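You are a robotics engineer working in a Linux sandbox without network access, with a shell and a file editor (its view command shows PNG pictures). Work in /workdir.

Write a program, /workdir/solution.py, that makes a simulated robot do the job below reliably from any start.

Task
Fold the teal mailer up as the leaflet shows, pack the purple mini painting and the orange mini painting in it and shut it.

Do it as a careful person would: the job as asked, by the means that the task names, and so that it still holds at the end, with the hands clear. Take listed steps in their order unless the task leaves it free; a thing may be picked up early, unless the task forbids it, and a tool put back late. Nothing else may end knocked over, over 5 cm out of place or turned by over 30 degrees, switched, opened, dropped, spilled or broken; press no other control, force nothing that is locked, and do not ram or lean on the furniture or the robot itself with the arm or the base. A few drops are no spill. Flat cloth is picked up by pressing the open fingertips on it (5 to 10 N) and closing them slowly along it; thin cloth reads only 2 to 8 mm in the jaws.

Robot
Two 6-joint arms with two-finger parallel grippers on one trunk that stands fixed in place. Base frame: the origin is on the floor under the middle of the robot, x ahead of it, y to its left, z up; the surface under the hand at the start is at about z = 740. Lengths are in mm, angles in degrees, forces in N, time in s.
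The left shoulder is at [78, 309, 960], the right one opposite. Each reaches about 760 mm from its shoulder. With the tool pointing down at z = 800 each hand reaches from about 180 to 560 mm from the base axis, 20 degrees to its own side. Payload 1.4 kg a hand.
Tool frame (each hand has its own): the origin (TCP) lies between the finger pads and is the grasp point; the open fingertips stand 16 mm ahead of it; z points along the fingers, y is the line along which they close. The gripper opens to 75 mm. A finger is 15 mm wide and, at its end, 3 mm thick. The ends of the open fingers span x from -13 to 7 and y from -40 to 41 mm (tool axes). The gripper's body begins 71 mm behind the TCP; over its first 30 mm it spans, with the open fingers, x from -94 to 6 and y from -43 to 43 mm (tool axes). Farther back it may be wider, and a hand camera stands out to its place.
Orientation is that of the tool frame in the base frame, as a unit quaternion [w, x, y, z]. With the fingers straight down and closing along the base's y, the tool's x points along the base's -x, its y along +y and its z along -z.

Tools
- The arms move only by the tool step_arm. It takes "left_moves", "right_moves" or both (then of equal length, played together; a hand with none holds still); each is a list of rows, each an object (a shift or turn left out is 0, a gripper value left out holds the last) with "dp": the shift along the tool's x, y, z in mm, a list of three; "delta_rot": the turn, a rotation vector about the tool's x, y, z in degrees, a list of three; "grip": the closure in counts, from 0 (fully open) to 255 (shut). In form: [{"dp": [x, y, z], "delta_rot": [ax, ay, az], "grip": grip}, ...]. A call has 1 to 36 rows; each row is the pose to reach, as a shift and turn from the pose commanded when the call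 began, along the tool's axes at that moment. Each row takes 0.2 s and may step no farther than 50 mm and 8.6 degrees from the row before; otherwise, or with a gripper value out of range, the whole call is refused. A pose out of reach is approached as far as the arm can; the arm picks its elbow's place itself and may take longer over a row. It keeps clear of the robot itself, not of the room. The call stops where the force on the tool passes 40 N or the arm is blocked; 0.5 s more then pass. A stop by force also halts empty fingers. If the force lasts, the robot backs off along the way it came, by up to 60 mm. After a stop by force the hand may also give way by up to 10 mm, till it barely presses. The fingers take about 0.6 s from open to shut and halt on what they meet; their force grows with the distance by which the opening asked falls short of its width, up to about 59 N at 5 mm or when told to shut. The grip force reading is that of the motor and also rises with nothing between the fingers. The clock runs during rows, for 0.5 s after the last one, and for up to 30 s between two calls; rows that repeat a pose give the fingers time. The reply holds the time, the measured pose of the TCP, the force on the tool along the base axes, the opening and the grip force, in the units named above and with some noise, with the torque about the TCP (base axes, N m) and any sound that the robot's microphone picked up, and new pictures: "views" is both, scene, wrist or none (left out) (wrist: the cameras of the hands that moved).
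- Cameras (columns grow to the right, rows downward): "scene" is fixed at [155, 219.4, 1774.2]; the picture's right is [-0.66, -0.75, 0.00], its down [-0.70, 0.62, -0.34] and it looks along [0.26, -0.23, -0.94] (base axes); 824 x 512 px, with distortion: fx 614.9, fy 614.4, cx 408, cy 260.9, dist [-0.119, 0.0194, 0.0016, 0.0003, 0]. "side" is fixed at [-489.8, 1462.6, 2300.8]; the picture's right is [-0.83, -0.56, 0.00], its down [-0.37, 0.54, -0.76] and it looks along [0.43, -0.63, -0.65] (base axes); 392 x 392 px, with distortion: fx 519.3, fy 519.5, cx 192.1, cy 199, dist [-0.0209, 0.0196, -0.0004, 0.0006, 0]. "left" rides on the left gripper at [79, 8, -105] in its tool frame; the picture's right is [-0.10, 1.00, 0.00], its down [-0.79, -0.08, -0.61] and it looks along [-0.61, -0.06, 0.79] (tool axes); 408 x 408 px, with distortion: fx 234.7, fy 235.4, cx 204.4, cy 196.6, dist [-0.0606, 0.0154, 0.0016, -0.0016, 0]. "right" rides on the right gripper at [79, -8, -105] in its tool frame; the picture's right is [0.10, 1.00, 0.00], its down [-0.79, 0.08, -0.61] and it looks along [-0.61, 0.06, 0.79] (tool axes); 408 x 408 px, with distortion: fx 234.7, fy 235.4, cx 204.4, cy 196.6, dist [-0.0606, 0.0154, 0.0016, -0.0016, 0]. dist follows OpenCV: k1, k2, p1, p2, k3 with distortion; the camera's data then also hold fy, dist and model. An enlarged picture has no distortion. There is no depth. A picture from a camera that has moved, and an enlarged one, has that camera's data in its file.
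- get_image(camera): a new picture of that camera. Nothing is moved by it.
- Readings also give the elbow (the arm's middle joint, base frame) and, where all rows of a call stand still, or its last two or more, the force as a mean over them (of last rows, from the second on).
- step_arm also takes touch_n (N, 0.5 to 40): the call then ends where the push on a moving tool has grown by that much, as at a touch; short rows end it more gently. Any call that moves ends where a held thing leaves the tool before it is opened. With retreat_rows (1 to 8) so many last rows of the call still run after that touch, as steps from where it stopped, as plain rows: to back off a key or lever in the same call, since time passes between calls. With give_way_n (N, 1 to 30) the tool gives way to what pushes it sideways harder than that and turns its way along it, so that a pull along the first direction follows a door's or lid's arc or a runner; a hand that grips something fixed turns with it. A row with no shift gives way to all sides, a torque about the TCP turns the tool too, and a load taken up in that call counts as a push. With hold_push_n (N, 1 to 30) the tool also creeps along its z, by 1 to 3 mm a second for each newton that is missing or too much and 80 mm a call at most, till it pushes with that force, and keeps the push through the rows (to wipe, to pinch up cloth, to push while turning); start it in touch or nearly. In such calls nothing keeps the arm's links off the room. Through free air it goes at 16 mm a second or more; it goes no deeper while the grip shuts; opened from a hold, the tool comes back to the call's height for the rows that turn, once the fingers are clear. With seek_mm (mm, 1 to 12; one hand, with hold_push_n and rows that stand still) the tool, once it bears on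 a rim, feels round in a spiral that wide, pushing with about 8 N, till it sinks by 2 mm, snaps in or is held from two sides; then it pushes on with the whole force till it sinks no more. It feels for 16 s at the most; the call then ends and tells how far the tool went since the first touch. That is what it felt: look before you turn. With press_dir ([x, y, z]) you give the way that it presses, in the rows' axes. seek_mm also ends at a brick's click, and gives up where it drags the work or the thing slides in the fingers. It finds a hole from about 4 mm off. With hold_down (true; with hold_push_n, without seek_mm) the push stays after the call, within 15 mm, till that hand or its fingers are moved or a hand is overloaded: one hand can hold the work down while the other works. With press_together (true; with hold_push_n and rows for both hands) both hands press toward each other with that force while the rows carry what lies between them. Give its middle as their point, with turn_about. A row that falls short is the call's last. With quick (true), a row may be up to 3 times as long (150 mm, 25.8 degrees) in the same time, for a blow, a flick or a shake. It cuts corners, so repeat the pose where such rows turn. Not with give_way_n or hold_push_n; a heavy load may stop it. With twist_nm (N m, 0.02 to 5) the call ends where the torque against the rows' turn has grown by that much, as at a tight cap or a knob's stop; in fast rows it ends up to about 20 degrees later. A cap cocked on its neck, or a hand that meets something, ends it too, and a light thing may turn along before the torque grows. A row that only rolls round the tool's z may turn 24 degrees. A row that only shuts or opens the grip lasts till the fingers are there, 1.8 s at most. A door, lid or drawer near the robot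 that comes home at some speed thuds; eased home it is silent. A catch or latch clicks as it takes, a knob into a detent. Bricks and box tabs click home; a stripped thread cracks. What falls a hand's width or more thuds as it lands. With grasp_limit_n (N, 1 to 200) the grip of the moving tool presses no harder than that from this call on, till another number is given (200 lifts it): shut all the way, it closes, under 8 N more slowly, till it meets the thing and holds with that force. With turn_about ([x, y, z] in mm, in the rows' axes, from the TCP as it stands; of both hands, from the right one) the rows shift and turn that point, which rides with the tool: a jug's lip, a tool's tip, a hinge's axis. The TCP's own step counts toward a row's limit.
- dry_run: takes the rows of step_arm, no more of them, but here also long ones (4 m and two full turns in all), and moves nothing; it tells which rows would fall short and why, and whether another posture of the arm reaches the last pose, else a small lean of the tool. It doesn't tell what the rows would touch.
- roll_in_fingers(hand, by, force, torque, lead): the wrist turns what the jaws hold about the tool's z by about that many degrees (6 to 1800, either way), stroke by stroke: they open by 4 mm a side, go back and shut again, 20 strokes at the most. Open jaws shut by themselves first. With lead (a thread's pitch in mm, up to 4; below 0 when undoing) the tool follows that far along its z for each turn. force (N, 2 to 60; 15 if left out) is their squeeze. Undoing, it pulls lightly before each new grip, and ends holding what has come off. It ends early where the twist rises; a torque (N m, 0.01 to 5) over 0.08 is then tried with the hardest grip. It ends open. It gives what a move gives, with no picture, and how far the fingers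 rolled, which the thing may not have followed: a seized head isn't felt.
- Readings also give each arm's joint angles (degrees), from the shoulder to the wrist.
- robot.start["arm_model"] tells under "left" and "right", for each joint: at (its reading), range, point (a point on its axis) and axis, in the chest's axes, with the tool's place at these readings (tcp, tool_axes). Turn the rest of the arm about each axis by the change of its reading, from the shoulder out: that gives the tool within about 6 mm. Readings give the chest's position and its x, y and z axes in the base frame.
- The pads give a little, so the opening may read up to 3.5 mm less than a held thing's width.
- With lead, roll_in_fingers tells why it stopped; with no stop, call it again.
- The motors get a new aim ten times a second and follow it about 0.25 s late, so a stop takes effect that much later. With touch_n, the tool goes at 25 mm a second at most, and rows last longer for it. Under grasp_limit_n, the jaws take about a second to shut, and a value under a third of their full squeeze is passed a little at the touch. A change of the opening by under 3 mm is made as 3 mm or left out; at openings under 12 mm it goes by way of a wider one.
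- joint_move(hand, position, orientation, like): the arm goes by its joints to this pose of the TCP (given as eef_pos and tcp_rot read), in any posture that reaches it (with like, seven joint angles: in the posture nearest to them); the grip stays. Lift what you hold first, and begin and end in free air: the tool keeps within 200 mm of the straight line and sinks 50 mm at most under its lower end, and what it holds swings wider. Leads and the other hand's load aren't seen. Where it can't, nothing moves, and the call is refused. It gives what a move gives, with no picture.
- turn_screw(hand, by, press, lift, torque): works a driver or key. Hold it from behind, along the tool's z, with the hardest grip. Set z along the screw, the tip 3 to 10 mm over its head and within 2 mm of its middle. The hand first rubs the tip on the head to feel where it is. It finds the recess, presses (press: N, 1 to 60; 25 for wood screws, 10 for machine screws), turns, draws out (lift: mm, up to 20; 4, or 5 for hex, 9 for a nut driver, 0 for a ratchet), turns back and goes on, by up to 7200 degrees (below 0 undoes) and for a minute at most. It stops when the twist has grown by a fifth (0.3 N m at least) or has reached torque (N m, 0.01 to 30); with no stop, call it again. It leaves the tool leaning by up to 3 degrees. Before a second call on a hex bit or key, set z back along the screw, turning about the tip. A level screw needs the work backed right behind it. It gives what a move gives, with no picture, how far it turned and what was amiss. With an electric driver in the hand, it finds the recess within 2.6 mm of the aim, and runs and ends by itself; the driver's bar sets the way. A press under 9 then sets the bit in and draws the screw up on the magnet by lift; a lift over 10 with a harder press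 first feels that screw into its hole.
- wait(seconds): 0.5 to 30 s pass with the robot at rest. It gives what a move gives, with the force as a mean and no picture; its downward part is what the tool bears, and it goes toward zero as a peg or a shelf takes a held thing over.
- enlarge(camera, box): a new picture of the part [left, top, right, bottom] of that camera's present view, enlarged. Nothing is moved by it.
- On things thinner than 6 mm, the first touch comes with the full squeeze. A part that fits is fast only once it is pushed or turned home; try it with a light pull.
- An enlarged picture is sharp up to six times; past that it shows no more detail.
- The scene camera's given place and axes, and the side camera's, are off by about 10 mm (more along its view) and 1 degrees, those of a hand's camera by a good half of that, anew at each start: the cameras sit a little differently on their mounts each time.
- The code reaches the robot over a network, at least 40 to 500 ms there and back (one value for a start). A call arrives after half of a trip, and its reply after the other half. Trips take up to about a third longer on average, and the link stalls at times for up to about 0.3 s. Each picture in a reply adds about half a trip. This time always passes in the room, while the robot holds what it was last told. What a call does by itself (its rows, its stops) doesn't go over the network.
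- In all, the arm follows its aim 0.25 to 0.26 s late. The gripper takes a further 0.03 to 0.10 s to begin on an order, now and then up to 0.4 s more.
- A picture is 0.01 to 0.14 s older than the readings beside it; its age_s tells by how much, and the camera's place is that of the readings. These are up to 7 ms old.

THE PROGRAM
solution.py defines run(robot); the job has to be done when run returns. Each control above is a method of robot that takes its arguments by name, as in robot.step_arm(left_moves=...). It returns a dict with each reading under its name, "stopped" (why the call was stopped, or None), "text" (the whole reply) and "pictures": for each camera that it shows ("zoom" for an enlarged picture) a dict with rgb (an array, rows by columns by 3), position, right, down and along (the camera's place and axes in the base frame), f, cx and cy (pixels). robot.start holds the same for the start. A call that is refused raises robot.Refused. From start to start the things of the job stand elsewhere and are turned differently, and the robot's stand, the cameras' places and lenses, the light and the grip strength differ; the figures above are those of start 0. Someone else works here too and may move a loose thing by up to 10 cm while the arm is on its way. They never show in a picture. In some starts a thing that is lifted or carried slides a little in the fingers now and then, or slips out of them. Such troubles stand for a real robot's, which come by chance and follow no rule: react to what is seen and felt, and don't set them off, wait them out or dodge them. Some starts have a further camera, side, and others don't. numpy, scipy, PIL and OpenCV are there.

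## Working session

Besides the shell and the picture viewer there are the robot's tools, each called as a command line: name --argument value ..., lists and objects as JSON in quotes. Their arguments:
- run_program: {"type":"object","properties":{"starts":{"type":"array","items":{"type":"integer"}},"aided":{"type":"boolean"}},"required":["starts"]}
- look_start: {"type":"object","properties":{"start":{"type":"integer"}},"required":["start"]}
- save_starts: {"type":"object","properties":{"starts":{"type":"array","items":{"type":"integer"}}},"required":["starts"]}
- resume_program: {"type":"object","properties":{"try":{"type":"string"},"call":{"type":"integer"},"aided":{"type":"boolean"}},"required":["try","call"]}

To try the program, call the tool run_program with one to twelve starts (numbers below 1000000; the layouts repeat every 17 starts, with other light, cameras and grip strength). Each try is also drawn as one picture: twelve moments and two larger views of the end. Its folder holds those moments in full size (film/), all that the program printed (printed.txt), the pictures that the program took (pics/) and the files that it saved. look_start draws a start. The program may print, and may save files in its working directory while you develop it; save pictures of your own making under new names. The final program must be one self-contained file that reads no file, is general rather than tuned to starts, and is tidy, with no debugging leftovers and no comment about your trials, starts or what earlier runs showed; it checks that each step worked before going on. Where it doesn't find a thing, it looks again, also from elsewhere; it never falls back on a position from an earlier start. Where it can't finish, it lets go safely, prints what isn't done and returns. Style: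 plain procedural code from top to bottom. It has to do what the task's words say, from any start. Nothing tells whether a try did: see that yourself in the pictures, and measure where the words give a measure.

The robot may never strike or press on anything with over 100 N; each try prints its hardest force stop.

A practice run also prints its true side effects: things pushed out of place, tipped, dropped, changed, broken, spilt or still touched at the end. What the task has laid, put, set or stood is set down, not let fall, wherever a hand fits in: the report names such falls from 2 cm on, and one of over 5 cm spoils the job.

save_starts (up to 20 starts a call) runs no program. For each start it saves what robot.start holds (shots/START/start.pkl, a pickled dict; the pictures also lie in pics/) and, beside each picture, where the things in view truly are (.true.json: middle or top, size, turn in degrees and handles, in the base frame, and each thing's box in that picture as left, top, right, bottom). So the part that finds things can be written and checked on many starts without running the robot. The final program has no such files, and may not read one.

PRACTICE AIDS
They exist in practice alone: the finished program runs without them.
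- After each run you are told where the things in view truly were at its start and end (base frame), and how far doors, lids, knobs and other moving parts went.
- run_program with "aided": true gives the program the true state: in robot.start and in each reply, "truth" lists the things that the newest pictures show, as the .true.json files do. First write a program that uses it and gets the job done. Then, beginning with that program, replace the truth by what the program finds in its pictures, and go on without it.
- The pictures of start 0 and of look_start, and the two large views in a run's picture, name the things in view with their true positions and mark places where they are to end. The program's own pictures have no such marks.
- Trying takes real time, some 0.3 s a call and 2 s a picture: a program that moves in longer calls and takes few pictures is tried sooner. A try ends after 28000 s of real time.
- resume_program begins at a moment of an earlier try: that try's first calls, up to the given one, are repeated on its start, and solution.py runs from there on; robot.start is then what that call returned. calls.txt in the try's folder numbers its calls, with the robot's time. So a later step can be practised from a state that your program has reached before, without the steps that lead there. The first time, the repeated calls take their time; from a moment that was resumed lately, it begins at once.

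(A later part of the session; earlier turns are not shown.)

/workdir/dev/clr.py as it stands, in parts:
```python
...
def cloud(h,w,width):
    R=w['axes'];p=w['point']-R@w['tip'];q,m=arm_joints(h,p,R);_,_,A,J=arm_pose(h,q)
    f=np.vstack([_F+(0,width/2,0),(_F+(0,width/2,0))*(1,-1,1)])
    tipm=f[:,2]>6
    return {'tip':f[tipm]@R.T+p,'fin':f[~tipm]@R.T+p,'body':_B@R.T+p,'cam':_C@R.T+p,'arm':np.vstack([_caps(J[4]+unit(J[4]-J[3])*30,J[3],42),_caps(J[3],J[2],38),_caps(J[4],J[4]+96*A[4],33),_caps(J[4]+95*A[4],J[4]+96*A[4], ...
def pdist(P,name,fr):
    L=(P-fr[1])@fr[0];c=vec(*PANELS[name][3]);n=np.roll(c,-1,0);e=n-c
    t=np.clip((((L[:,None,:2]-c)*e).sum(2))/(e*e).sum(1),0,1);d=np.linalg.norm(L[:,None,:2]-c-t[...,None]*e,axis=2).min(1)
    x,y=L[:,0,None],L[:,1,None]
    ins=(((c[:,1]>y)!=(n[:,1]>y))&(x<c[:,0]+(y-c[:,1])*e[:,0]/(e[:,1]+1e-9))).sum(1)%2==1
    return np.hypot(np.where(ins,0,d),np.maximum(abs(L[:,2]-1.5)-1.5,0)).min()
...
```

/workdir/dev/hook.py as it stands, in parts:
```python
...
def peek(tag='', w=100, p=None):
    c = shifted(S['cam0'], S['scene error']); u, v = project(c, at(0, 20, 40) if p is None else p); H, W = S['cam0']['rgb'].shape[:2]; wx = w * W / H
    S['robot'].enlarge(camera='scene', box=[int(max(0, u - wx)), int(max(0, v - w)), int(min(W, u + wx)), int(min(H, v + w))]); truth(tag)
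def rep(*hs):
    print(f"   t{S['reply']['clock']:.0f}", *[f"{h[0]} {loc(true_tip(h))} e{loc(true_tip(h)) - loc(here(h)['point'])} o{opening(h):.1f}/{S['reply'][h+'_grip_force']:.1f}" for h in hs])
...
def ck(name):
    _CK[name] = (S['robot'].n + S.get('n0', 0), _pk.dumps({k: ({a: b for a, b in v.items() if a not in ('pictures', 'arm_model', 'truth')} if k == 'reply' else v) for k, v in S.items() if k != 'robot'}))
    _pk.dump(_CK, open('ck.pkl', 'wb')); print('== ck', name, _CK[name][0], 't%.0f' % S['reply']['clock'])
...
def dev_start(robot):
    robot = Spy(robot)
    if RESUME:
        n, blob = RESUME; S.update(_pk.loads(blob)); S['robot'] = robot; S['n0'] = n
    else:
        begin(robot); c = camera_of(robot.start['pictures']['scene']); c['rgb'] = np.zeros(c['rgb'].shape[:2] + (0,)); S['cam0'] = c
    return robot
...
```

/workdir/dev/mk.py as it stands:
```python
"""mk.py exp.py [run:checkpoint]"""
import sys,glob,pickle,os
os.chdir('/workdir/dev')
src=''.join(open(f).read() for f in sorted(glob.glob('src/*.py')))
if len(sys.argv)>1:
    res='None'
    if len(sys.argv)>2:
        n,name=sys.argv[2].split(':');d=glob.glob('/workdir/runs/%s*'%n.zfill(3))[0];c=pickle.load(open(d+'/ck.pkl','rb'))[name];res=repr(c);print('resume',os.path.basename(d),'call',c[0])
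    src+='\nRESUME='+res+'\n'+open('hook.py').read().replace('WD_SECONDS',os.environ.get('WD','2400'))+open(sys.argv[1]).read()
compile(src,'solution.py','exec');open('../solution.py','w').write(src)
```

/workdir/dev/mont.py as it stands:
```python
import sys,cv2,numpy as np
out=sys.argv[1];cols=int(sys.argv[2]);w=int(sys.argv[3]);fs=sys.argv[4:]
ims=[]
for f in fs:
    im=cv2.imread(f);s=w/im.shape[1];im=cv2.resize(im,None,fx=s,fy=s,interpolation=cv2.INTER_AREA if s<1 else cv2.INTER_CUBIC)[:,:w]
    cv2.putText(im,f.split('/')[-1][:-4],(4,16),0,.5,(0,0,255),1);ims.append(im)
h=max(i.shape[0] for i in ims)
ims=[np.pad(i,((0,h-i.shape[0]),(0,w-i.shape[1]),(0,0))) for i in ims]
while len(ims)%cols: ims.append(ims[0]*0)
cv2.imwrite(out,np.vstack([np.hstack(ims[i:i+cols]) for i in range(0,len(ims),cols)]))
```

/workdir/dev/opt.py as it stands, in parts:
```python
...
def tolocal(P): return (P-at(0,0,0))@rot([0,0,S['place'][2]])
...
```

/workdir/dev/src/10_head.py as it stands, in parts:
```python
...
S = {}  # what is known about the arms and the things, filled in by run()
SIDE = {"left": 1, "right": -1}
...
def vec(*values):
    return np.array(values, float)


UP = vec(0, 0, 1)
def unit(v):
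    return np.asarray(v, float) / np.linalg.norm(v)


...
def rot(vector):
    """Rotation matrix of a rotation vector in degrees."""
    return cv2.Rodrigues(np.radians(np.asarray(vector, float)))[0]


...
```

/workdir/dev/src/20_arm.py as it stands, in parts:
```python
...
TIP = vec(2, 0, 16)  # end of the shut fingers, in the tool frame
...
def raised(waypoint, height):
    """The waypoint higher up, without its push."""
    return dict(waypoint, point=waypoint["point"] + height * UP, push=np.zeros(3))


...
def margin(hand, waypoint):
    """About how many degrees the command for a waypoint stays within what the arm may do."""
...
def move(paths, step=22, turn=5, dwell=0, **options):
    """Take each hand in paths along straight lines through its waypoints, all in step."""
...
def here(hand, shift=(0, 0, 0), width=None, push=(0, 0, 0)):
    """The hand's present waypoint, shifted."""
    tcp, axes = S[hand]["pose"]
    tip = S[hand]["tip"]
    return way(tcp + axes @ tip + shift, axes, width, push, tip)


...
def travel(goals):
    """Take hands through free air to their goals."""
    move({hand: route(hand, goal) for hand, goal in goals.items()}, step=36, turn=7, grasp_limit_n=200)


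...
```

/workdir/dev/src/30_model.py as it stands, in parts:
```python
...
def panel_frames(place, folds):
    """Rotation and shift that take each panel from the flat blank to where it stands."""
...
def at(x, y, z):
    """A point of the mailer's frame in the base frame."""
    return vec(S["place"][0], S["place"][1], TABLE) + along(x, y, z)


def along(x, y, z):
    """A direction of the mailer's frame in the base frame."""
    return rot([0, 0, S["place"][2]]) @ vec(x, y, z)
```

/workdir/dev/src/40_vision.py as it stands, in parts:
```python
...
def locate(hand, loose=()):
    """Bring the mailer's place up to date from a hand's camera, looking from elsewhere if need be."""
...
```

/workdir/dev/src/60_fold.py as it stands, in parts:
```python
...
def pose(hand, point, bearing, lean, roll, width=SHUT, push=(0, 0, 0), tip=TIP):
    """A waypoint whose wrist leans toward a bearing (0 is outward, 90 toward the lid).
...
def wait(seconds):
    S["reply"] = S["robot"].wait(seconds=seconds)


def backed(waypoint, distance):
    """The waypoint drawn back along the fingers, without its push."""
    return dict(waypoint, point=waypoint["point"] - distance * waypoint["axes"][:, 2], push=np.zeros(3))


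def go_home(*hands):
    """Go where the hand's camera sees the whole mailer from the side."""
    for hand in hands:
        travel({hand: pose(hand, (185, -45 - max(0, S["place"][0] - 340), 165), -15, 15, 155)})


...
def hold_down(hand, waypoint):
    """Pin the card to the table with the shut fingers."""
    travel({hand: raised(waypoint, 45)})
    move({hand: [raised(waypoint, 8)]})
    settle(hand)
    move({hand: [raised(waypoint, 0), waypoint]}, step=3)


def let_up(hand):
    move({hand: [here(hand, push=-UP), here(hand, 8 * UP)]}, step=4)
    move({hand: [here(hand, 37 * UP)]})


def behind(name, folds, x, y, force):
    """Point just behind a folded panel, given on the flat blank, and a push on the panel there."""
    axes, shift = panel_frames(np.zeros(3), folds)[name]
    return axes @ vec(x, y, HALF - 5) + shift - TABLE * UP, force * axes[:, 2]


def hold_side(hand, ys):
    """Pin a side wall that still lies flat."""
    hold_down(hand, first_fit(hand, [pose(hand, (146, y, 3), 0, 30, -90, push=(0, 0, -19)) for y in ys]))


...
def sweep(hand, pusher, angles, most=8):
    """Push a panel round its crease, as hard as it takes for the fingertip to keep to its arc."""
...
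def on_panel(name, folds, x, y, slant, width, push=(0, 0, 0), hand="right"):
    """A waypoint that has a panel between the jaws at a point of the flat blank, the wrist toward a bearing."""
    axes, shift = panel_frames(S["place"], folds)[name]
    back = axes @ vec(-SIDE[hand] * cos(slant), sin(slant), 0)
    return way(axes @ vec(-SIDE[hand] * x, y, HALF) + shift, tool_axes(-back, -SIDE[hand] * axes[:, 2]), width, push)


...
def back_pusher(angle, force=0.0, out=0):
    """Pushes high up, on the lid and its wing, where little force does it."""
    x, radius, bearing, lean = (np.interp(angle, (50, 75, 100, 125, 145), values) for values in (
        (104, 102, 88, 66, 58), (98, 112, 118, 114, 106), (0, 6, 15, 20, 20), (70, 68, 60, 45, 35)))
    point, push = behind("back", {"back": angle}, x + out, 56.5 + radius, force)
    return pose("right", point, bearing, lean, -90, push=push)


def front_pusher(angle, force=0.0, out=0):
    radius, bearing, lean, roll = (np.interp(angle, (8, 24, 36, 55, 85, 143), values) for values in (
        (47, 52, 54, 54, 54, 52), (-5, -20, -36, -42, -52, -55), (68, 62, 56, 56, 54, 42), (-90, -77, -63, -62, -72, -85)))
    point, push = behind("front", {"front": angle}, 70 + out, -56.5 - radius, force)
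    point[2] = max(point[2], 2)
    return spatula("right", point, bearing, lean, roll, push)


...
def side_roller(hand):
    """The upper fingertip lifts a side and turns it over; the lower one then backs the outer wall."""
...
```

resume_program --try "055_start11" --call 434 --aided true

```text
start 11: the program ran to its end; ended at 863 s after 48 calls; force stops 0; side effects: none; picture: runs/057_start11/film.png
truly, at the start (base frame, mm): teal mailer middle [405.0, 61.0, 741.0], turned -70.0 degrees; purple mini painting middle [314.0, -186.0, 749.0], turned -115.0 degrees; teal mailer inside top [409.0, 62.0, 743.0], turned -70.0 degrees; orange mini painting middle [477.0, -279.0, 749.0], turned 2.0 degrees; teal mailer left front ear middle [285.0, 134.0, 741.0], turned to -0.0 degrees (shut 90.0, open 0.0); teal mailer front wall middle [323.0, 30.0, 741.0], turned to 0.0 degrees (shut 90.0, open 0.0); teal mailer left outer wall middle [363.0, 173.0, 741.0], turned to -0.0 degrees (shut 90.0, open 0.0); teal mailer left wall top middle [351.0, 206.0, 741.0], turned to 0.0 degrees (shut 90.0, open 0.0); teal mailer right front ear middle [362.0, -72.0, 741.0], turned to -0.0 degrees (shut 90.0, open 0.0); teal mailer left inner wall middle [339.0, 238.0, 741.0], turned to 0.0 degrees (shut 90.0, open 0.0); teal mailer right inner wall middle [471.0, -117.0, 741.0], turned to 0.0 degrees (shut 90.0, open 0.0); teal mailer left back ear middle [448.0, 194.0, 741.0], turned to 0.0 degrees (shut 90.0, open 0.0); teal mailer right wall top middle [459.0, -84.0, 741.0], turned to 0.0 degrees (shut 90.0, open 0.0); teal mailer back wall middle [488.0, 91.0, 741.0], turned to -0.0 degrees (shut 90.0, open 0.0); teal mailer right outer wall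 middle [447.0, -52.0, 741.0], turned to -0.0 degrees (shut 90.0, open 0.0); teal mailer right back ear middle [524.0, -12.0, 741.0], turned to 0.0 degrees (shut 90.0, open 0.0)
truly, at the end (base frame, mm): teal mailer middle [359.0, 15.0, 741.0], turned -91.0 degrees; purple mini painting middle [278.0, -337.0, 749.0], turned 179.0 degrees; teal mailer inside top [363.0, 15.0, 743.0], turned -91.0 degrees; orange mini painting middle [498.0, -341.0, 749.0], turned -1.0 degrees; teal mailer right wall top middle [356.0, -112.0, 795.0], turned to 35.7 degrees (shut 90.0, open 0.0); teal mailer right inner wall middle [357.0, -84.0, 810.0], turned to 69.6 degrees (shut 90.0, open 0.0); teal mailer right front ear middle [321.0, -69.0, 775.0], turned to 90.0 degrees (shut 90.0, open 0.0); teal mailer right lid wing middle [433.0, -87.0, 858.0], turned to -2.3 degrees (shut 90.0, open 0.0); teal mailer right outer wall middle [357.0, -93.0, 766.0], turned to 51.8 degrees (shut 90.0, open 0.0); teal mailer right back ear middle [394.0, -74.0, 775.0], turned to 82.8 degrees (shut 90.0, open 0.0); teal mailer left lid wing middle [436.0, 114.0, 858.0], turned to 0.1 degrees (shut 90.0, open 0.0); teal mailer front wall middle [298.0, 16.0, 772.0], turned to 82.5 degrees (shut 90.0, open 0.0); teal mailer lid middle [434.0, 14.0, 858.0], turned to 0.5 degrees (shut 90.0, open 0.0); teal mailer tuck flap middle [448.0, 13.0, 940.0], turned to -1.2 degrees (shut 90.0, open 0.0); teal mailer left inner wall middle [362.0, 204.0, 743.0], turned to -0.0 degrees (shut 90.0, open 0.0); teal mailer left front ear middle [324.0, 108.0, 775.0], turned to 72.8 degrees (shut 90.0, open 0.0)
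truly, parts that move: teal mailer left front ear turns from 90 (shut) to 0 (open) degrees: -0 at the start, -0 to 90.6 on the way, 72.8 at the end; teal mailer front wall turns from 90 (shut) to 0 (open) degrees: 0 at the start, 0 to 90.5 on the way, 82.5 at the end; teal mailer left outer wall turns from 90 (shut) to 0 (open) degrees: -0 at the start, -0 to 6.5 on the way, 0.6 at the end; teal mailer left wall top turns from 90 (shut) to 0 (open) degrees: 0 at the start, 0 to 1.1 on the way, 1 at the end; teal mailer right front ear turns from 90 (shut) to 0 (open) degrees: -0 at the start, -0 to 92 on the way, 90 at the end; teal mailer left inner wall turns from 90 (shut) to 0 (open) degrees: 0 at the start, 0 to 0 on the way, -0 at the end; teal mailer right inner wall turns from 90 (shut) to 0 (open) degrees: 0 at the start, 0 to 119.7 on the way, 69.6 at the end; teal mailer left back ear turns from 90 (shut) to 0 (open) degrees: 0 at the start, 0 to 90.5 on the way, 90.4 at the end
  T804 tipped box [358.0, 15.0, 752.0] -91.0 7 BW=78 FW=89 LBE=90 LFE=90 LOW=6 LWTp=1 L=1 RBE=84 RFE=92 RIW=1 RLW=-2 RWTp=1 TF=-1
   t810 r [192.3  -2.2  29.5] e[-1.  -2.2  0.1] o0.0/39.0
  T810 in box [359.0, 15.0, 742.0] -91.0 0 BW=77 FW=90 LBE=90 LFE=90 LOW=1 LWTp=1 L=1 RBE=84 RFE=92 RIW=7 RLW=-2 ROW=14 RWTp=8 TF=-1
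[46:F0.8 e-2,-2,0][58:F0.6 e-1,-2,-0][70:F0.4 e-1,-2,-0][82:F0.3 e-1,-2,0][94:F0.2 e-0,1,1][106:F0.2 e0,1,0][118:F0.6 e0,0,2][130:F1.1 e1,-0,1][142:F1.5 e1,2,1][154:F1.3 e2,2,-2][166:F1.3 e1,2,0]   t826 r [53.5  2.4 83.2] e[0.8 2.4 0.1] o49.7/0.2
  T826 166 box [359.0, 15.0, 741.0] -91.0 0 BW=77 FW=90 LBE=90 LFE=90 LOW=1 LWTp=1 L=1 RBE=94 RFE=92 RIW=13 RLW=-2 ROW=90 RWTp=55 TF=-1
== ck r166 458 t826
[178:F1.7 e3,2,2][190:F2.1 e1,3,3]   t829 r [46.3  2.7 70.8] e[1.2 2.7 2.6] o49.7/0.1
  T829 189.57142857142858 box [359.0, 15.0, 741.0] -91.0 0 BW=78 FW=90 LBE=90 LFE=90 LOW=1 LWTp=1 L=1 RBE=97 RFE=92 RIW=23 RLW=-2 ROW=90 RWTp=67 TF=-1
[201:F1.3 e1,4,3][213:F1.3 e1,5,1]   t831 r [45.7  4.8 51.8] e[1.2 4.8 1.4] o44.0/0.2
  T831 212.71428571428572 box [359.0, 15.0, 741.0] -91.0 0 BW=78 FW=90 LBE=90 LFE=90 LOW=1 LWTp=1 L=1 RBE=96 RFE=92 RIW=56 RLW=-2 ROW=90 RWTp=65 TF=-1
[224:F1.1 e1,5,3][236:F1.1 e1,5,4]   t834 r [52.4  5.1 36.7] e[0.7 5.1 3.9] o34.3/1.1
  T834 235.85714285714286 box [359.0, 15.0, 741.0] -91.0 0 BW=78 FW=90 LBE=90 LFE=90 LOW=1 LWTp=1 L=1 RBE=93 RFE=92 RIW=84 RLW=-2 ROW=90 RWTp=60 TF=-1
[247:F1.1 e1,5,6][259:F0.9 e2,5,9]   t837 r [67.8  5.2 28.3] e[1.5 5.2 9.4] o21.6/9.2
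  T837 259.0 box [359.0, 15.0, 741.0] -91.0 0 BW=79 FW=90 LBE=90 LFE=90 LOW=1 LWTp=1 L=1 RBE=92 RFE=92 RIW=110 RLW=-2 ROW=90 RWTp=55 TF=-1
   t839 r [76.7  4.6 26.9] e[ 0.6  4.6 12.6] o22.4/12.3
  T839 shut box [359.0, 15.0, 741.0] -91.0 0 BW=80 FW=90 LBE=90 LFE=90 LOW=1 LWTp=1 L=1 RBE=91 RFE=92 RIW=115 RLW=-2 ROW=90 RWTp=57 TF=-1
   t843 r [81.2  4.6 27. ] e[ 5.1  4.6 12.7] o16.7/18.9
  T843 pressed box [359.0, 15.0, 741.0] -91.0 0 BW=81 FW=90 LBE=90 LFE=90 LOW=1 LWTp=1 L=1 RBE=90 RFE=90 RIW=120 RLW=-2 ROW=90 RWTp=60 TF=-1
  T853 rest box [359.0, 15.0, 741.0] -91.0 0 BW=81 FW=82 LBE=90 LFE=73 LWTp=1 L=1 RBE=84 RFE=90 RIW=75 RLW=-2 ROW=68 RWTp=38 TF=-1
== ck side1 482 t862
```

```bash
cd /workdir/runs; for r in 046 047 044 043 042; do echo "--- $r"; cut -c1-420 ${r}_*/printed.txt | grep -v '^$' | head -24; done; ls | awk -F_ '{print $2}' | sort | uniq -c
```

```text
--- 046
   t448 r [  70.2 -102.4    1.9] e[ 4.8  4.7 -0.1] o74.8/0.1
  T448 in box [392.0, 42.0, 741.0] -91.0 0 BW=46 FW=18 RBE=18 RFE=28 RLW=-5
[14:F0.9 e3,2,-2][23:F1.1 e3,-1,-3][33:F1.2 e2,-1,-2][42:F1.6 e2,-4,-4][42:F1.7 e3,-4,-3][52:F2.2 e2,-6,-5][52:F2.6 e2,-6,-4][52:F2.9 e2,-5,-4][61:F3.5 e2,-7,-6][61:F3.7 e2,-3,-3][71:F4.0 e1,-3,-2][80:F4.0 e2,-1,-2][89:F4.1 e-1,-2,-1][99:F3.8 e-7,4,7][108:F4.2 e-8,3,9][118:F5.2 e-8,2,11][127:F4.6 e-5,4,4][137:F4.3 e-2,1,0][146:F5.1 e-5,-3,4]   t479 r [ 64.9 -18.6  38.8] e[-5.1 -2.4  4.1] o74.8/0.1 l [-24.9  33.4   7.
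  T479 held box [393.0, 41.0, 741.0] -90.0 0 BW=46 FW=139 LFE=-8 RBE=18 RFE=-8 RLW=-5 RWTp=1
  T490 rest box [393.0, 41.0, 742.0] -90.0 0 BW=46 FW=82 LFE=-1 RBE=18 RFE=-2 RLW=-5 RWTp=1
== ck front1 291 t490
   t518 r [105.7 140.2  47.5] e[ 1.7 -1.2 -3.1] o0.0/39.1
  T518 in box [393.0, 41.0, 742.0] -90.0 0 BW=46 FW=82 LFE=-1 RBE=18 RFE=-2 RLW=-5 RWTp=1 TF=-1
[48:F1.0 e0,-1,-2][57:F1.0 e0,-1,-3][67:F1.1 e-0,0,-2][76:F0.9 e-0,-2,-1][85:F1.3 e1,3,2][94:F0.9 e-1,-3,1][104:F0.8 e1,-1,1][113:F1.1 e1,3,-1][122:F1.3 e1,2,-0][131:F1.4 e0,-0,1][141:F1.6 e-0,-1,3][150:F2.7 e1,1,7][150:F3.4 e1,-1,5]   t546 r [ 58.5 -33.9  63.5] e[ 0.5 -1.1  4.6] o0.0/39.2 l [-146.2  -39.9    5. ] e[-0.2  0.1  2. ] o0.0/35.5
  T546 held box [375.0, 36.0, 742.0] -97.0 0 BW=139 FW=82 LBE=-6 LFE=-1 L=8 RBE=-6 RFE=-2 RLW=-2 ROW=-6 RWTp=1 TF=-1
  T557 rest box [375.0, 36.0, 742.0] -97.0 0 BW=80 FW=82 LBE=-1 LFE=-1 L=1 RFE=-2 RLW=-2 ROW=-6 RWTp=1 TF=-1
== ck back 327 t569
--- 047
   t522 r [106.  136.9  50.6] e[ 2.  -1.8 -4.5] o0.0/38.4
  T522 in box [393.0, 41.0, 742.0] -90.0 0 BW=46 FW=82 LFE=-1 RBE=18 RFE=-2 RLW=-5 RWTp=1
[51:F1.0 e0,-2,-2][60:F1.1 e-0,-1,-4][70:F1.2 e1,1,-0][79:F0.9 e1,-2,-2][88:F0.4 e0,-3,1][98:F0.3 e-1,-1,2][107:F0.9 e-2,5,1][107:F1.2 e-1,2,0][116:F1.3 e1,-0,2][125:F1.1 e1,-4,0][135:F1.3 e-0,2,1][144:F2.0 e3,3,3]   t550 r [ 61.8 -24.8  70.7] e[3.4 1.9 2.6] o0.0/39.1 l [-146.3  -37.6    4.6] e[-0.3  2.4  1.6] o0.0/35.0
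  T550 held box [393.0, 41.0, 742.0] -90.0 0 BW=105 FW=82 LBE=-6 LFE=-1 LWTp=2 L=10 RBE=-7 RFE=-2 RLW=-2 RWTp=1 TF=-1
  T555 rest box [393.0, 41.0, 742.0] -90.0 0 BW=80 FW=82 LBE=-1 LFE=-1 LWTp=2 L=1 RFE=-2 RIW=1 RLW=-2 RWTp=1 TF=-1
== ck back 320 t555
[400.2  47.5 -89.7] {'right back ear': np.float64(18.64738590523895), 'back': np.float64(81.10065883920697), 'front': np.float64(80.97053693388864)}
   t569 r [128.7  58.8  26.3] e[ 0.7 -0.6 -2.5] o0.0/38.5
  T569 in box [393.0, 41.0, 742.0] -90.0 0 BW=80 FW=82 LBE=-1 LFE=-1 LWTp=2 L=1 RBE=14 RFE=-2 RIW=1 RLW=-2 RWTp=1 TF=-1
[29:F1.1 e2,-0,-3][45:F1.1 e1,-0,-2][61:F1.2 e1,-1,-1][77:F1.3 e1,1,0][93:F1.1 e-1,-1,1][109:F1.2 e0,2,2][126:F1.3 e-0,2,3][142:F1.4 e1,2,1][158:F1.9 e3,-1,-3]   t585 r [52.8 42.4 30. ] e[ 3.  -1.9 -3. ] o0.0/39.2
  T585 held box [393.0, 41.0, 742.0] -90.0 0 BW=65 FW=82 LBE=-1 LFE=-1 LWTp=2 L=1 RBE=145 RFE=-2 RIW=1 RLW=-2 RWTp=1 TF=-1
  T590 rest box [393.0, 41.0, 742.0] -90.0 0 BW=65 FW=82 LBE=-1 LFE=-1 LWTp=2 L=1 RBE=85 RFE=-2 RIW=1 RLW=-2 RWTp=1 TF=-1
   t596 r [126.6 -72.7  27.4] e[ 1.   0.6 -0.7] o0.0/38.7
  T596 in box [393.0, 41.0, 742.0] -90.0 0 BW=65 FW=82 LBE=-1 LFE=-1 LWTp=2 L=1 RBE=85 RFE=-2 RIW=1 RLW=-2 RWTp=1 TF=-1
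[10:F0.4 e-1,2,-2][28:F0.1 e-0,-1,-3][47:F0.3 e1,-3,-4][66:F0.2 e-1,1,1][84:F0.3 e-0,4,3][102:F0.6 e0,3,3][121:F0.6 e-0,2,1][140:F0.9 e-0,3,1][158:F0.9 e-0,-0,2]   t613 r [ 49.2 -44.5  34.6] e[-0.6 -0.   1.6] o0.0/39.5
  T613 held box [393.0, 41.0, 742.0] -90.0 0 BW=65 FW=69 LBE=-1 LFE=-1 LWTp=2 L=1 RBE=85 RFE=158 RIW=1 RLW=-2 RWTp=1 TF=-1
  T617 rest box [393.0, 41.0, 742.0] -90.0 0 BW=65 FW=69 LBE=-1 LFE=-1 LWTp=2 L=1 RBE=85 RFE=92 RIW=1 RLW=-2 RWTp=1 TF=-1
== ck rightears 358 t622
[401.2  47.5 -89.1] {'right back ear': 90, 'back': np.float64(65.27145502515684), 'front': np.float64(71.18403404754463), 'right front ear': 90}
Traceback (most recent call last):
--- 044
PINCH {'tilt': 20, 'press': 20, 'limit': 8, 'limit2': 11, 'extra': 1.5}
  edge: in[-53.6   4.2] out[-117.5    1.9] jaw-2.0 o64.0/0.0 FW=-0.0
  down: in[-55.5   4.2] out[-119.2    2.1] jaw-1.9 o63.7/0.1 FW=0.0
  touch: in[-59.    4.4] out[-114.     2.5] jaw-2.0 o55.1/7.6 FW=0.0
  shut: in[-59.4   4.3] out[-114.1    3.8] jaw-0.5 o54.8/6.7 FW=1.1
  8: in[-59.7   5.7] out[-114.    13.2] jaw7.8 o54.8/14.3 FW=9.1
  14: in[-60.1   5.5] out[-109.9   17.9] jaw14.1 o51.3/0.0 FW=0.0
PINCH {'tilt': 0, 'press': 20, 'limit': 8, 'limit2': 11, 'extra': 1.5}
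  edge: in[-53.5   4.4] out[-118.6    2. ] jaw-2.1 o65.1/1.5 FW=0.0
  down: in[-55.3   5.1] out[-120.1    3.6] jaw-1.3 o64.8/0.0 FW=0.0
  touch: in[-56.7   5.4] out[-117.7    3.7] jaw-1.6 o61.0/5.7 FW=-0.0
  shut: in[-56.9   5.3] out[-117.9    4.8] jaw-0.5 o61.0/5.8 FW=1.0
  3: in[-57.5   5.7] out[-117.3    8.5] jaw2.6 o59.9/10.6 FW=4.1
  10: in[-57.8   6. ] out[-116.8   16.4] jaw10.0 o59.9/9.8 FW=11.3
  18: in[-57.9   6.6] out[-115.    24.8] jaw17.7 o59.9/11.2 FW=18.8
  26: in[-58.    7.2] out[-111.7   33.3] jaw25.9 o59.7/8.5 FW=27.0
Traceback (most recent call last):
  File "solution.py", line 1308, in run
    pinch_t(*a,0,top=34)
    ~~~~~~~^^^^^^^^^^^^^
--- 043
PINCH {'tilt': 0, 'press': 14, 'limit': 9, 'inset': 3, 'squeeze': 9, 'end': -1}
  down: in[-56.    7.3] out[-125.6    3.2] o69.7/0.1 FW=0.0
  touch: in[-61.9   4.9] out[-125.5    3.1] o63.7/1.7 FW=0.0
  shut: in[-62.3   5.1] out[-118.4    4.2] o56.2/7.5 FW=0.6
  3: in[-62.2   5.7] out[-118.3    9. ] o56.2/7.2 FW=4.7
  8: in[-62.1   6.5] out[-117.7   14.4] o56.2/7.2 FW=9.4
  14: in[-62.   7.] out[-116.5   20.7] o56.2/7.2 FW=14.9
  18: in[-62.9   6.4] out[-114.2   24.1] o54.3/0.1 FW=0.0
PINCH {'tilt': 8, 'press': 16, 'limit': 9, 'inset': 4, 'squeeze': 9, 'end': -1}
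  down: in[-52.5   7.9] out[-122.6    3.1] o70.2/0.1 FW=0.0
  touch: in[-59.    5.5] out[-122.5    2.9] o63.5/0.1 FW=0.0
  shut: in[-59.4   4.9] out[-117.2    4. ] o57.8/13.3 FW=0.0
  3: in[-59.7   5.3] out[-117.4    8.6] o57.8/13.7 FW=4.0
  8: in[-59.6   5.6] out[-116.8   13.9] o57.8/13.2 FW=8.9
  14: in[-60.6   5.6] out[-113.6   19.5] o54.8/0.1 FW=0.0
PINCH {'tilt': 30, 'press': 20, 'limit': 14, 'inset': 5, 'squeeze': 9, 'end': -1}
  down: in[-56.1   0.5] out[-126.7   -1.9] o70.7/0.0 FW=0.0
  touch: in[-60.1   0.2] out[-126.8   -1.6] o66.7/3.6 FW=0.0
  shut: in[-59.7   0.5] out[-119.4    0.8] o59.7/12.4 FW=1.5
  3: in[-59.7   0.9] out[-119.3    5.4] o59.7/12.7 FW=5.4
  8: in[-59.7   2.9] out[-117.9   12.1] o58.9/9.0 FW=10.0
  14: in[-60.    4.6] out[-114.7   19.4] o56.7/0.0 FW=0.0
PINCH {'tilt': 20, 'press': 16, 'limit': 9, 'inset': 4, 'squeeze': 9, 'end': 2}
  down: in[-50.3   8. ] out[-121.9    2.6] o71.8/0.1 FW=0.0
--- 042
PINCH {'tilt': 30, 'press': 14, 'limit': 9, 'inset': 1.5, 'squeeze': 9, 'end': -1}
  down: in[-51.1   6.8] out[-119.5    2. ] o68.6/0.1 FW=0.0
  touch: in[-57.8   4.2] out[-119.9    1.9] o62.1/0.2 FW=0.0
  shut: in[-58.6   3.7] out[-116.7    3.5] o58.1/6.7 FW=1.4
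  3: in[-59.    4.2] out[-117.     7.8] o58.1/6.5 FW=5.0
  8: in[-59.2   4.6] out[-112.6   12.5] o54.0/0.0 FW=0.0
PINCH {'tilt': 30, 'press': 18, 'limit': 7, 'inset': 3.5, 'squeeze': 14, 'end': -1}
  down: in[-53.1   2.6] out[-124.6   -1.1] o71.6/0.1 FW=0.0
  touch: in[-57.6   4. ] out[-121.2    1.8] o63.7/5.7 FW=0.0
  shut: in[-57.2   3.6] out[-117.7    3.3] o60.5/4.8 FW=1.3
  3: in[-57.7   3.6] out[-118.     7.9] o60.5/4.9 FW=5.5
  8: in[-60.6   3.4] out[-109.5   10.8] o49.4/0.3 FW=0.0
PINCH {'tilt': 15, 'press': 14, 'limit': 9, 'inset': 1.5, 'squeeze': 9, 'end': -1}
  down: in[-56.1   6.6] out[-123.5    2.8] o67.5/0.1 FW=0.0
  touch: in[-61.5   4.7] out[-122.5    2.5] o61.0/0.1 FW=0.0
  shut: in[-61.9   4.4] out[-117.5    3.7] o55.6/11.7 FW=0.9
  3: in[-62.1   5.1] out[-117.6    8.1] o55.6/11.8 FW=4.7
  8: in[-62.1   5.6] out[-117.1   13.6] o55.6/11.9 FW=9.8
  14: in[-62.8   4.9] out[-114.    18.2] o52.9/0.1 FW=0.0
     25 start0
     31 start11
      1 start13
      1 start8
```

```bash
cd /workdir/dev; R=../runs/057_start11; python3 mont.py /tmp/m.png 3 500 $R/z0[3-8].png
```

```text
(no output)
```

View /tmp/m.png

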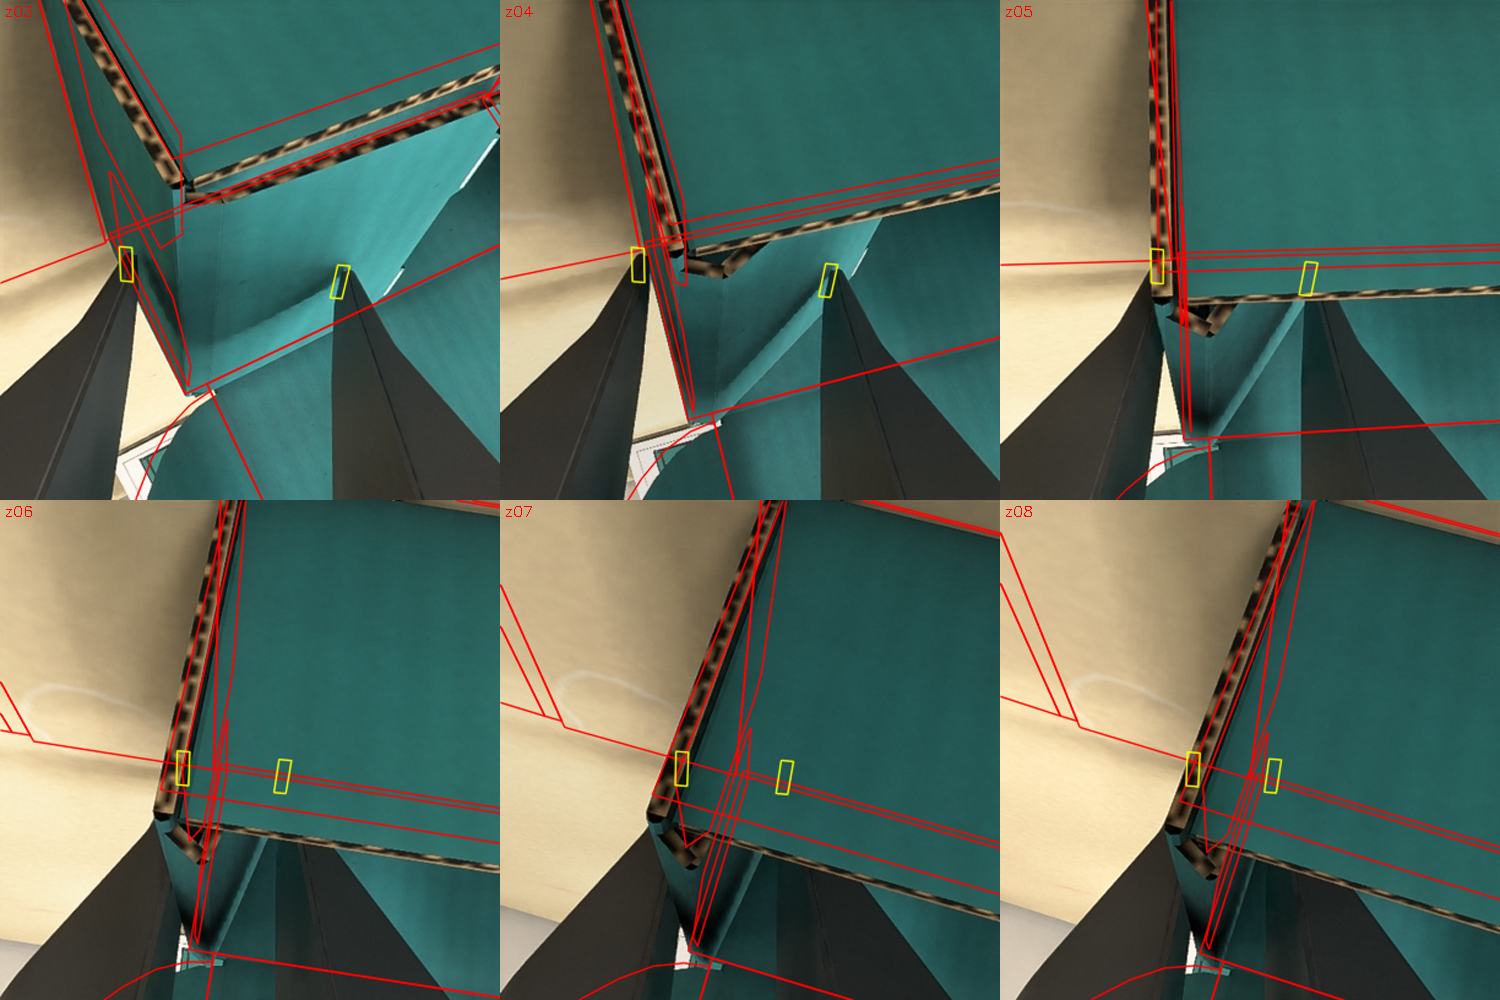

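```bash
cd /workdir/dev; cat > x2.py <<'E'
def tr(tag):
    peek(tag, w=60)
def run(robot):
    dev_start(robot)
    hold_down("left", pose("left", (25, 30, 3), 0, 35, -170, push=(0, 0, -17)))
    travel({"right": raised(front_pusher(65), 40)})
    move({"right": [front_pusher(65)]}, step=8)
    sweep("right", front_pusher, np.linspace(85, 140, 6))
    for F in (6, 9, 12, 16, 20, 25):
        w = front_pusher(146, 1); w['push'] = F * unit(w['push'] - 1.2 * UP)
        move({"right": [w]}, step=6, dwell=1); rep('right'); tr('F%d' % F)
    wait(4)
    move({"right": [front_pusher(angle) for angle in range(145, 69, -5)]}, step=8)
    move({"right": [here("right", 60 * UP)]})
    let_up("left"); S["folds"]["front"] = 88; tr('rest'); ck('front2')
    go_home("right")
    locate("right", ["back", "right back ear"])
    hold_side("left", range(-40, 41, 20))
    first = max(30, int(S["folds"]["back"]) - 10)
    travel({"right": raised(back_pusher(first, out=50), 40)})
    move({"right": [back_pusher(first, out=50), back_pusher(first)]}, step=10)
    sweep("right", back_pusher, np.linspace(first + 15, 132, 9), most=2)
    def low(angle, force=0., r=54):
        point, push = behind("back", {"back": angle}, 55, 56.5 + r, force)
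        return pose("right", point, 20, 35, -90, push=push)
    move({"right": [low(130, 1.2, 85), low(130, 2)]}, step=8); rep('right'); tr('low')
    for F in (4, 6, 9, 12, 16, 20, 25):
        w = low(146, 1); w['push'] = F * unit(w['push'] - 1.2 * UP)
        move({"right": [w]}, step=6, dwell=1); rep('right'); tr('F%d' % F)
    wait(4)
    move({"right": [low(angle) for angle in range(145, 124, -5)]+[back_pusher(angle) for angle in range(115, 74, -5)]}, step=12)
    move({"right": [here("right", along(70, 0, 20))]})
    S["folds"]["back"] = 86; tr('rest'); ck('back2')
E
python3 mk.py x2.py 46:front1
```

```text
resume 046_start11 call 291
```

resume_program --try "046_start11" --call 291 --aided true

```text
start 11: the program crashed; ended at 520 s after 23 calls; force stops 0; side effects: gift box front is still touched; picture: runs/058_start11/film.png
truly, at the start (base frame, mm): teal mailer middle [405.0, 61.0, 741.0], turned -70.0 degrees; purple mini painting middle [314.0, -186.0, 749.0], turned -115.0 degrees; teal mailer inside top [409.0, 62.0, 743.0], turned -70.0 degrees; orange mini painting middle [477.0, -279.0, 749.0], turned 2.0 degrees; teal mailer left front ear middle [285.0, 134.0, 741.0], turned to -0.0 degrees (shut 90.0, open 0.0); teal mailer front wall middle [323.0, 30.0, 741.0], turned to 0.0 degrees (shut 90.0, open 0.0); teal mailer left outer wall middle [363.0, 173.0, 741.0], turned to -0.0 degrees (shut 90.0, open 0.0); teal mailer left wall top middle [351.0, 206.0, 741.0], turned to 0.0 degrees (shut 90.0, open 0.0); teal mailer right front ear middle [362.0, -72.0, 741.0], turned to -0.0 degrees (shut 90.0, open 0.0); teal mailer left inner wall middle [339.0, 238.0, 741.0], turned to 0.0 degrees (shut 90.0, open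 0.0); teal mailer right inner wall middle [471.0, -117.0, 741.0], turned to 0.0 degrees (shut 90.0, open 0.0); teal mailer left back ear middle [448.0, 194.0, 741.0], turned to 0.0 degrees (shut 90.0, open 0.0); teal mailer right wall top middle [459.0, -84.0, 741.0], turned to 0.0 degrees (shut 90.0, open 0.0); teal mailer back wall middle [488.0, 91.0, 741.0], turned to -0.0 degrees (shut 90.0, open 0.0); teal mailer right outer wall middle [447.0, -52.0, 741.0], turned to -0.0 degrees (shut 90.0, open 0.0); teal mailer right back ear middle [524.0, -12.0, 741.0], turned to 0.0 degrees (shut 90.0, open 0.0)
truly, at the end (base frame, mm): teal mailer middle [426.0, 51.0, 742.0], turned -81.0 degrees; purple mini painting middle [278.0, -337.0, 749.0], turned 179.0 degrees; teal mailer inside top [430.0, 52.0, 743.0], turned -81.0 degrees; orange mini painting middle [498.0, -341.0, 749.0], turned -1.0 degrees; teal mailer front wall middle [371.0, 43.0, 773.0], turned to 92.4 degrees (shut 90.0, open 0.0); teal mailer right front ear middle [384.0, -66.0, 772.0], turned to -10.5 degrees (shut 90.0, open 0.0); teal mailer back wall middle [503.0, 64.0, 764.0], turned to 46.0 degrees (shut 90.0, open 0.0); teal mailer right outer wall middle [444.0, -67.0, 742.0], turned to 0.1 degrees (shut 90.0, open 0.0); teal mailer left outer wall middle [407.0, 170.0, 742.0], turned to 0.0 degrees (shut 90.0, open 0.0); teal mailer left front ear middle [350.0, 150.0, 772.0], turned to -10.6 degrees (shut 90.0, open 0.0); teal mailer left back ear middle [485.0, 172.0, 763.0], turned to 0.1 degrees (shut 90.0, open 0.0); teal mailer right wall top middle [450.0, -102.0, 742.0], turned to 1.0 degrees (shut 90.0, open 0.0); teal mailer right back ear middle [514.0, -45.0, 769.0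], turned to 18.4 degrees (shut 90.0, open 0.0); teal mailer left wall top middle [402.0, 204.0, 742.0], turned to 0.1 degrees (shut 90.0, open 0.0); teal mailer lid middle [563.0, 73.0, 826.0], turned to 0.1 degrees (shut 90.0, open 0.0); teal mailer right inner wall middle [455.0, -135.0, 742.0], turned to -0.0 degrees (shut 90.0, open 0.0)
truly, parts that move: teal mailer left front ear turns from 90 (shut) to 0 (open) degrees: -0 at the start, -27.6 to -0 on the way, -10.6 at the end; teal mailer front wall turns from 90 (shut) to 0 (open) degrees: 0 at the start, 0 to 146.5 on the way, 92.4 at the end; teal mailer left outer wall turns from 90 (shut) to 0 (open) degrees: -0 at the start, -0 to -0 on the way, 0 at the end; teal mailer left wall top turns from 90 (shut) to 0 (open) degrees: 0 at the start, 0 to 0.1 on the way, 0.1 at the end; teal mailer right front ear turns from 90 (shut) to 0 (open) degrees: -0 at the start, -27.5 to -0 on the way, -10.5 at the end; teal mailer left inner wall turns from 90 (shut) to 0 (open) degrees: 0 at the start, 0 to 0 on the way, -0 at the end; teal mailer right inner wall turns from 90 (shut) to 0 (open) degrees: 0 at the start, 0 to 0 on the way, -0 at the end; teal mailer left back ear turns from 90 (shut) to 0 (open) degrees: 0 at the start, 0 to 0.1 on the way, 0.1 at the end
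[85:F0.7 e-0,4,3][96:F0.8 e1,-0,0][107:F1.0 e-0,-2,-1][118:F0.9 e-3,-2,-1][129:F1.0 e-3,-3,-0][140:F1.2 e-3,-3,0]   t512 r [ 68.  -19.4  35.4] e[-2.  -3.2  0.7] o74.8/0.0
  T512 F6 box [393.0, 41.0, 741.0] -90.0 0 BW=46 FW=140 LFE=-12 RBE=18 RFE=-12 RLW=-5 RWTp=1
   t514 r [ 68.  -17.9  34.5] e[-2.  -1.8 -0.3] o74.5/0.1
  T514 F9 box [393.0, 41.0, 741.0] -90.0 0 BW=46 FW=142 LFE=-16 RBE=18 RFE=-17 RLW=-5 RWTp=1
   t515 r [ 68.2 -17.   33.5] e[-1.8 -0.8 -1.2] o74.5/0.0
  T515 F12 box [393.0, 41.0, 741.0] -90.0 0 BW=46 FW=144 LFE=-21 RBE=18 RFE=-21 RLW=-5 RWTp=1
   t517 r [ 68.4 -15.5  31.8] e[-1.6  0.7 -2.9] o74.2/0.1
  T517 F16 box [393.0, 41.0, 741.0] -90.0 0 BW=46 FW=146 LFE=-28 RBE=18 RFE=-28 RLW=-5 RWTp=1
  >> stopped in row 4 (right hand): the arm was blocked (hand on something outside); the commanded pose is now the measured one
Traceback (most recent call last):
  File "solution.py", line 1500, in run
    move({"right": [w]}, step=6, dwell=1); rep('right'); tr('F%d' % F)
    ~~~~^^^^^^^^^^^^^^^^^^^^^^^^^^^^^^^^^
  File "solution.py", line 276, in move
    send({hand: own + own[-1:] * dwell for hand, own in rows.items()}, **options)
    ~~~~^^^^^^^^^^^^^^^^^^^^^^^^^^^^^^^^^^^^^^^^^^^^^^^^^^^^^^^^^^^^^^^^^^^^^^^^^
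  File "solution.py", line 248, in send
    raise Trouble("a move was cut short: %s" % (reply["stopped"] or "out of reach"))
<run_path>.Trouble: a move was cut short: stopped in row 4 (right hand): the arm was blocked (hand on something outside); the commanded pose is now the measured one
```

```bash
cd /workdir/dev; cat > g3.py <<'E'
from opt import *
for h in SIDE: S[h].update(tip=TIP)
S['place']=vec(366,21,-90)
r=side_roller('right')
for a in (120,146,150,166,178,190,201,213,224,236,247,259,271):
    w=r(a);z=-tolocal(at(0,0,0)+w['axes'][:,2]);print(a,round(np.degrees(np.arctan2(z[0],z[2]))),round(w['width']),tolocal(w['point']),end=' | ')
print()
for pl in ((360,0,-90),(376,40,-90)):
  S['place']=vec(*pl)
  T={a:cKDTree(np.vstack(list(cloud('right',r(a),r(a)['width'])[0].values()))) for a in (172,230,264)}
  for slant in (35,50,65):
   for flip in (0,180):
    o=[]
    for back in (62,78,92):
        w=on_panel('lid',{'back':back},48,208,slant,3,hand='left');w['axes']=w['axes']@rot([0,0,flip])
        o+=[round(margin('left',w)),round(margin('left',backed(w,75)))]
    cl,q,m=cloud('left',w,3);P=np.vstack(list(cl.values()))
    w0=on_panel('lid',{'back':62},48,208,slant,3,hand='left');w0['axes']=w0['axes']@rot([0,0,flip]);P0=np.vstack(list(cloud('left',backed(w0,75),50)[0].values()))
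    i=P0[:,0].argmax()
    print(pl,slant,flip,o,[round(T[a].query(P)[0].min()) for a in T],'far',P0[i],end=' ')
    c2={k:v for k,v in cl.items() if k in('body','cam')};fr=panel_frames(S['place'],{'back':92})
    print({n:round(min(pdist(v,n,fr[n]) for v in c2.values())) for n in ('flap','left wing')})
E
python3 g3.py
```

```text
120 54 58 [ 94.  -0. 105.] | 146 58 51 [61. -0. 95.] | 150 55 50 [59. -0. 93.] | 166 45 49 [53. -0. 83.] | 178 37 49 [48. -0. 76.] | 190 30 49 [45. -0. 68.] | 201 25 47 [44. -0. 60.] | 213 19 45 [45. -0. 50.] | 224 13 41 [47. -0. 42.] | 236 7 35 [52. -0. 33.] | 247 2 29 [58. -0. 25.] | 259 -5 21 [66. -0. 19.] | 271 -13 11 [76. -0. 14.] | 
(360, 0, -90) 35 0 [1, -28, 33, 19, 38, 35] [127, 72, 35] far [ 651.  232. 1033.] {'flap': 17, 'left wing': 33}
(360, 0, -90) 35 180 [12, -7, 9, 24, 7, 24] [127, 92, 51] far [640. 283. 960.] {'flap': 32, 'left wing': 7}
(360, 0, -90) 50 0 [-33, -66, 25, 6, 51, 35] [126, 44, 15] far [ 636.  187. 1053.] {'flap': 7, 'left wing': 43}
(360, 0, -90) 50 180 [-1, -25, 10, 15, 8, 17] [126, 91, 48] far [ 650.  250. 1009.] {'flap': 18, 'left wing': 23}
(360, 0, -90) 65 0 [-64, -102, 9, -17, 38, 23] [119, 14, 1] far [ 645.  121. 1112.] {'flap': 1, 'left wing': 50}
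(360, 0, -90) 65 180 [-21, -59, 8, 2, 5, 10] [125, 59, 41] far [ 636.  200. 1038.] {'flap': 5, 'left wing': 42}
(376, 40, -90) 35 0 [-14, -47, 30, 7, 36, 33] [127, 70, 35] far [ 648.  270. 1018.] {'flap': 17, 'left wing': 33}
(376, 40, -90) 35 180 [5, -28, 19, 13, 18, 33] [127, 92, 49] far [650. 330. 950.] {'flap': 32, 'left wing': 7}
(376, 40, -90) 50 0 [-42, -78, 19, -2, 46, 29] [126, 43, 15] far [ 648.  232. 1086.] {'flap': 7, 'left wing': 43}
(376, 40, -90) 50 180 [-14, -37, 18, 7, 16, 26] [126, 91, 47] far [ 649.  288. 1001.] {'flap': 18, 'left wing': 23}
(376, 40, -90) 65 0 [-68, -108, 6, -20, 36, 20] [115, 13, 1] far [ 661.  161. 1112.] {'flap': 1, 'left wing': 50}
(376, 40, -90) 65 180 [-27, -70, 15, -4, 12, 17] [125, 59, 39] far [ 643.  245. 1077.] {'flap': 5, 'left wing': 42}
```

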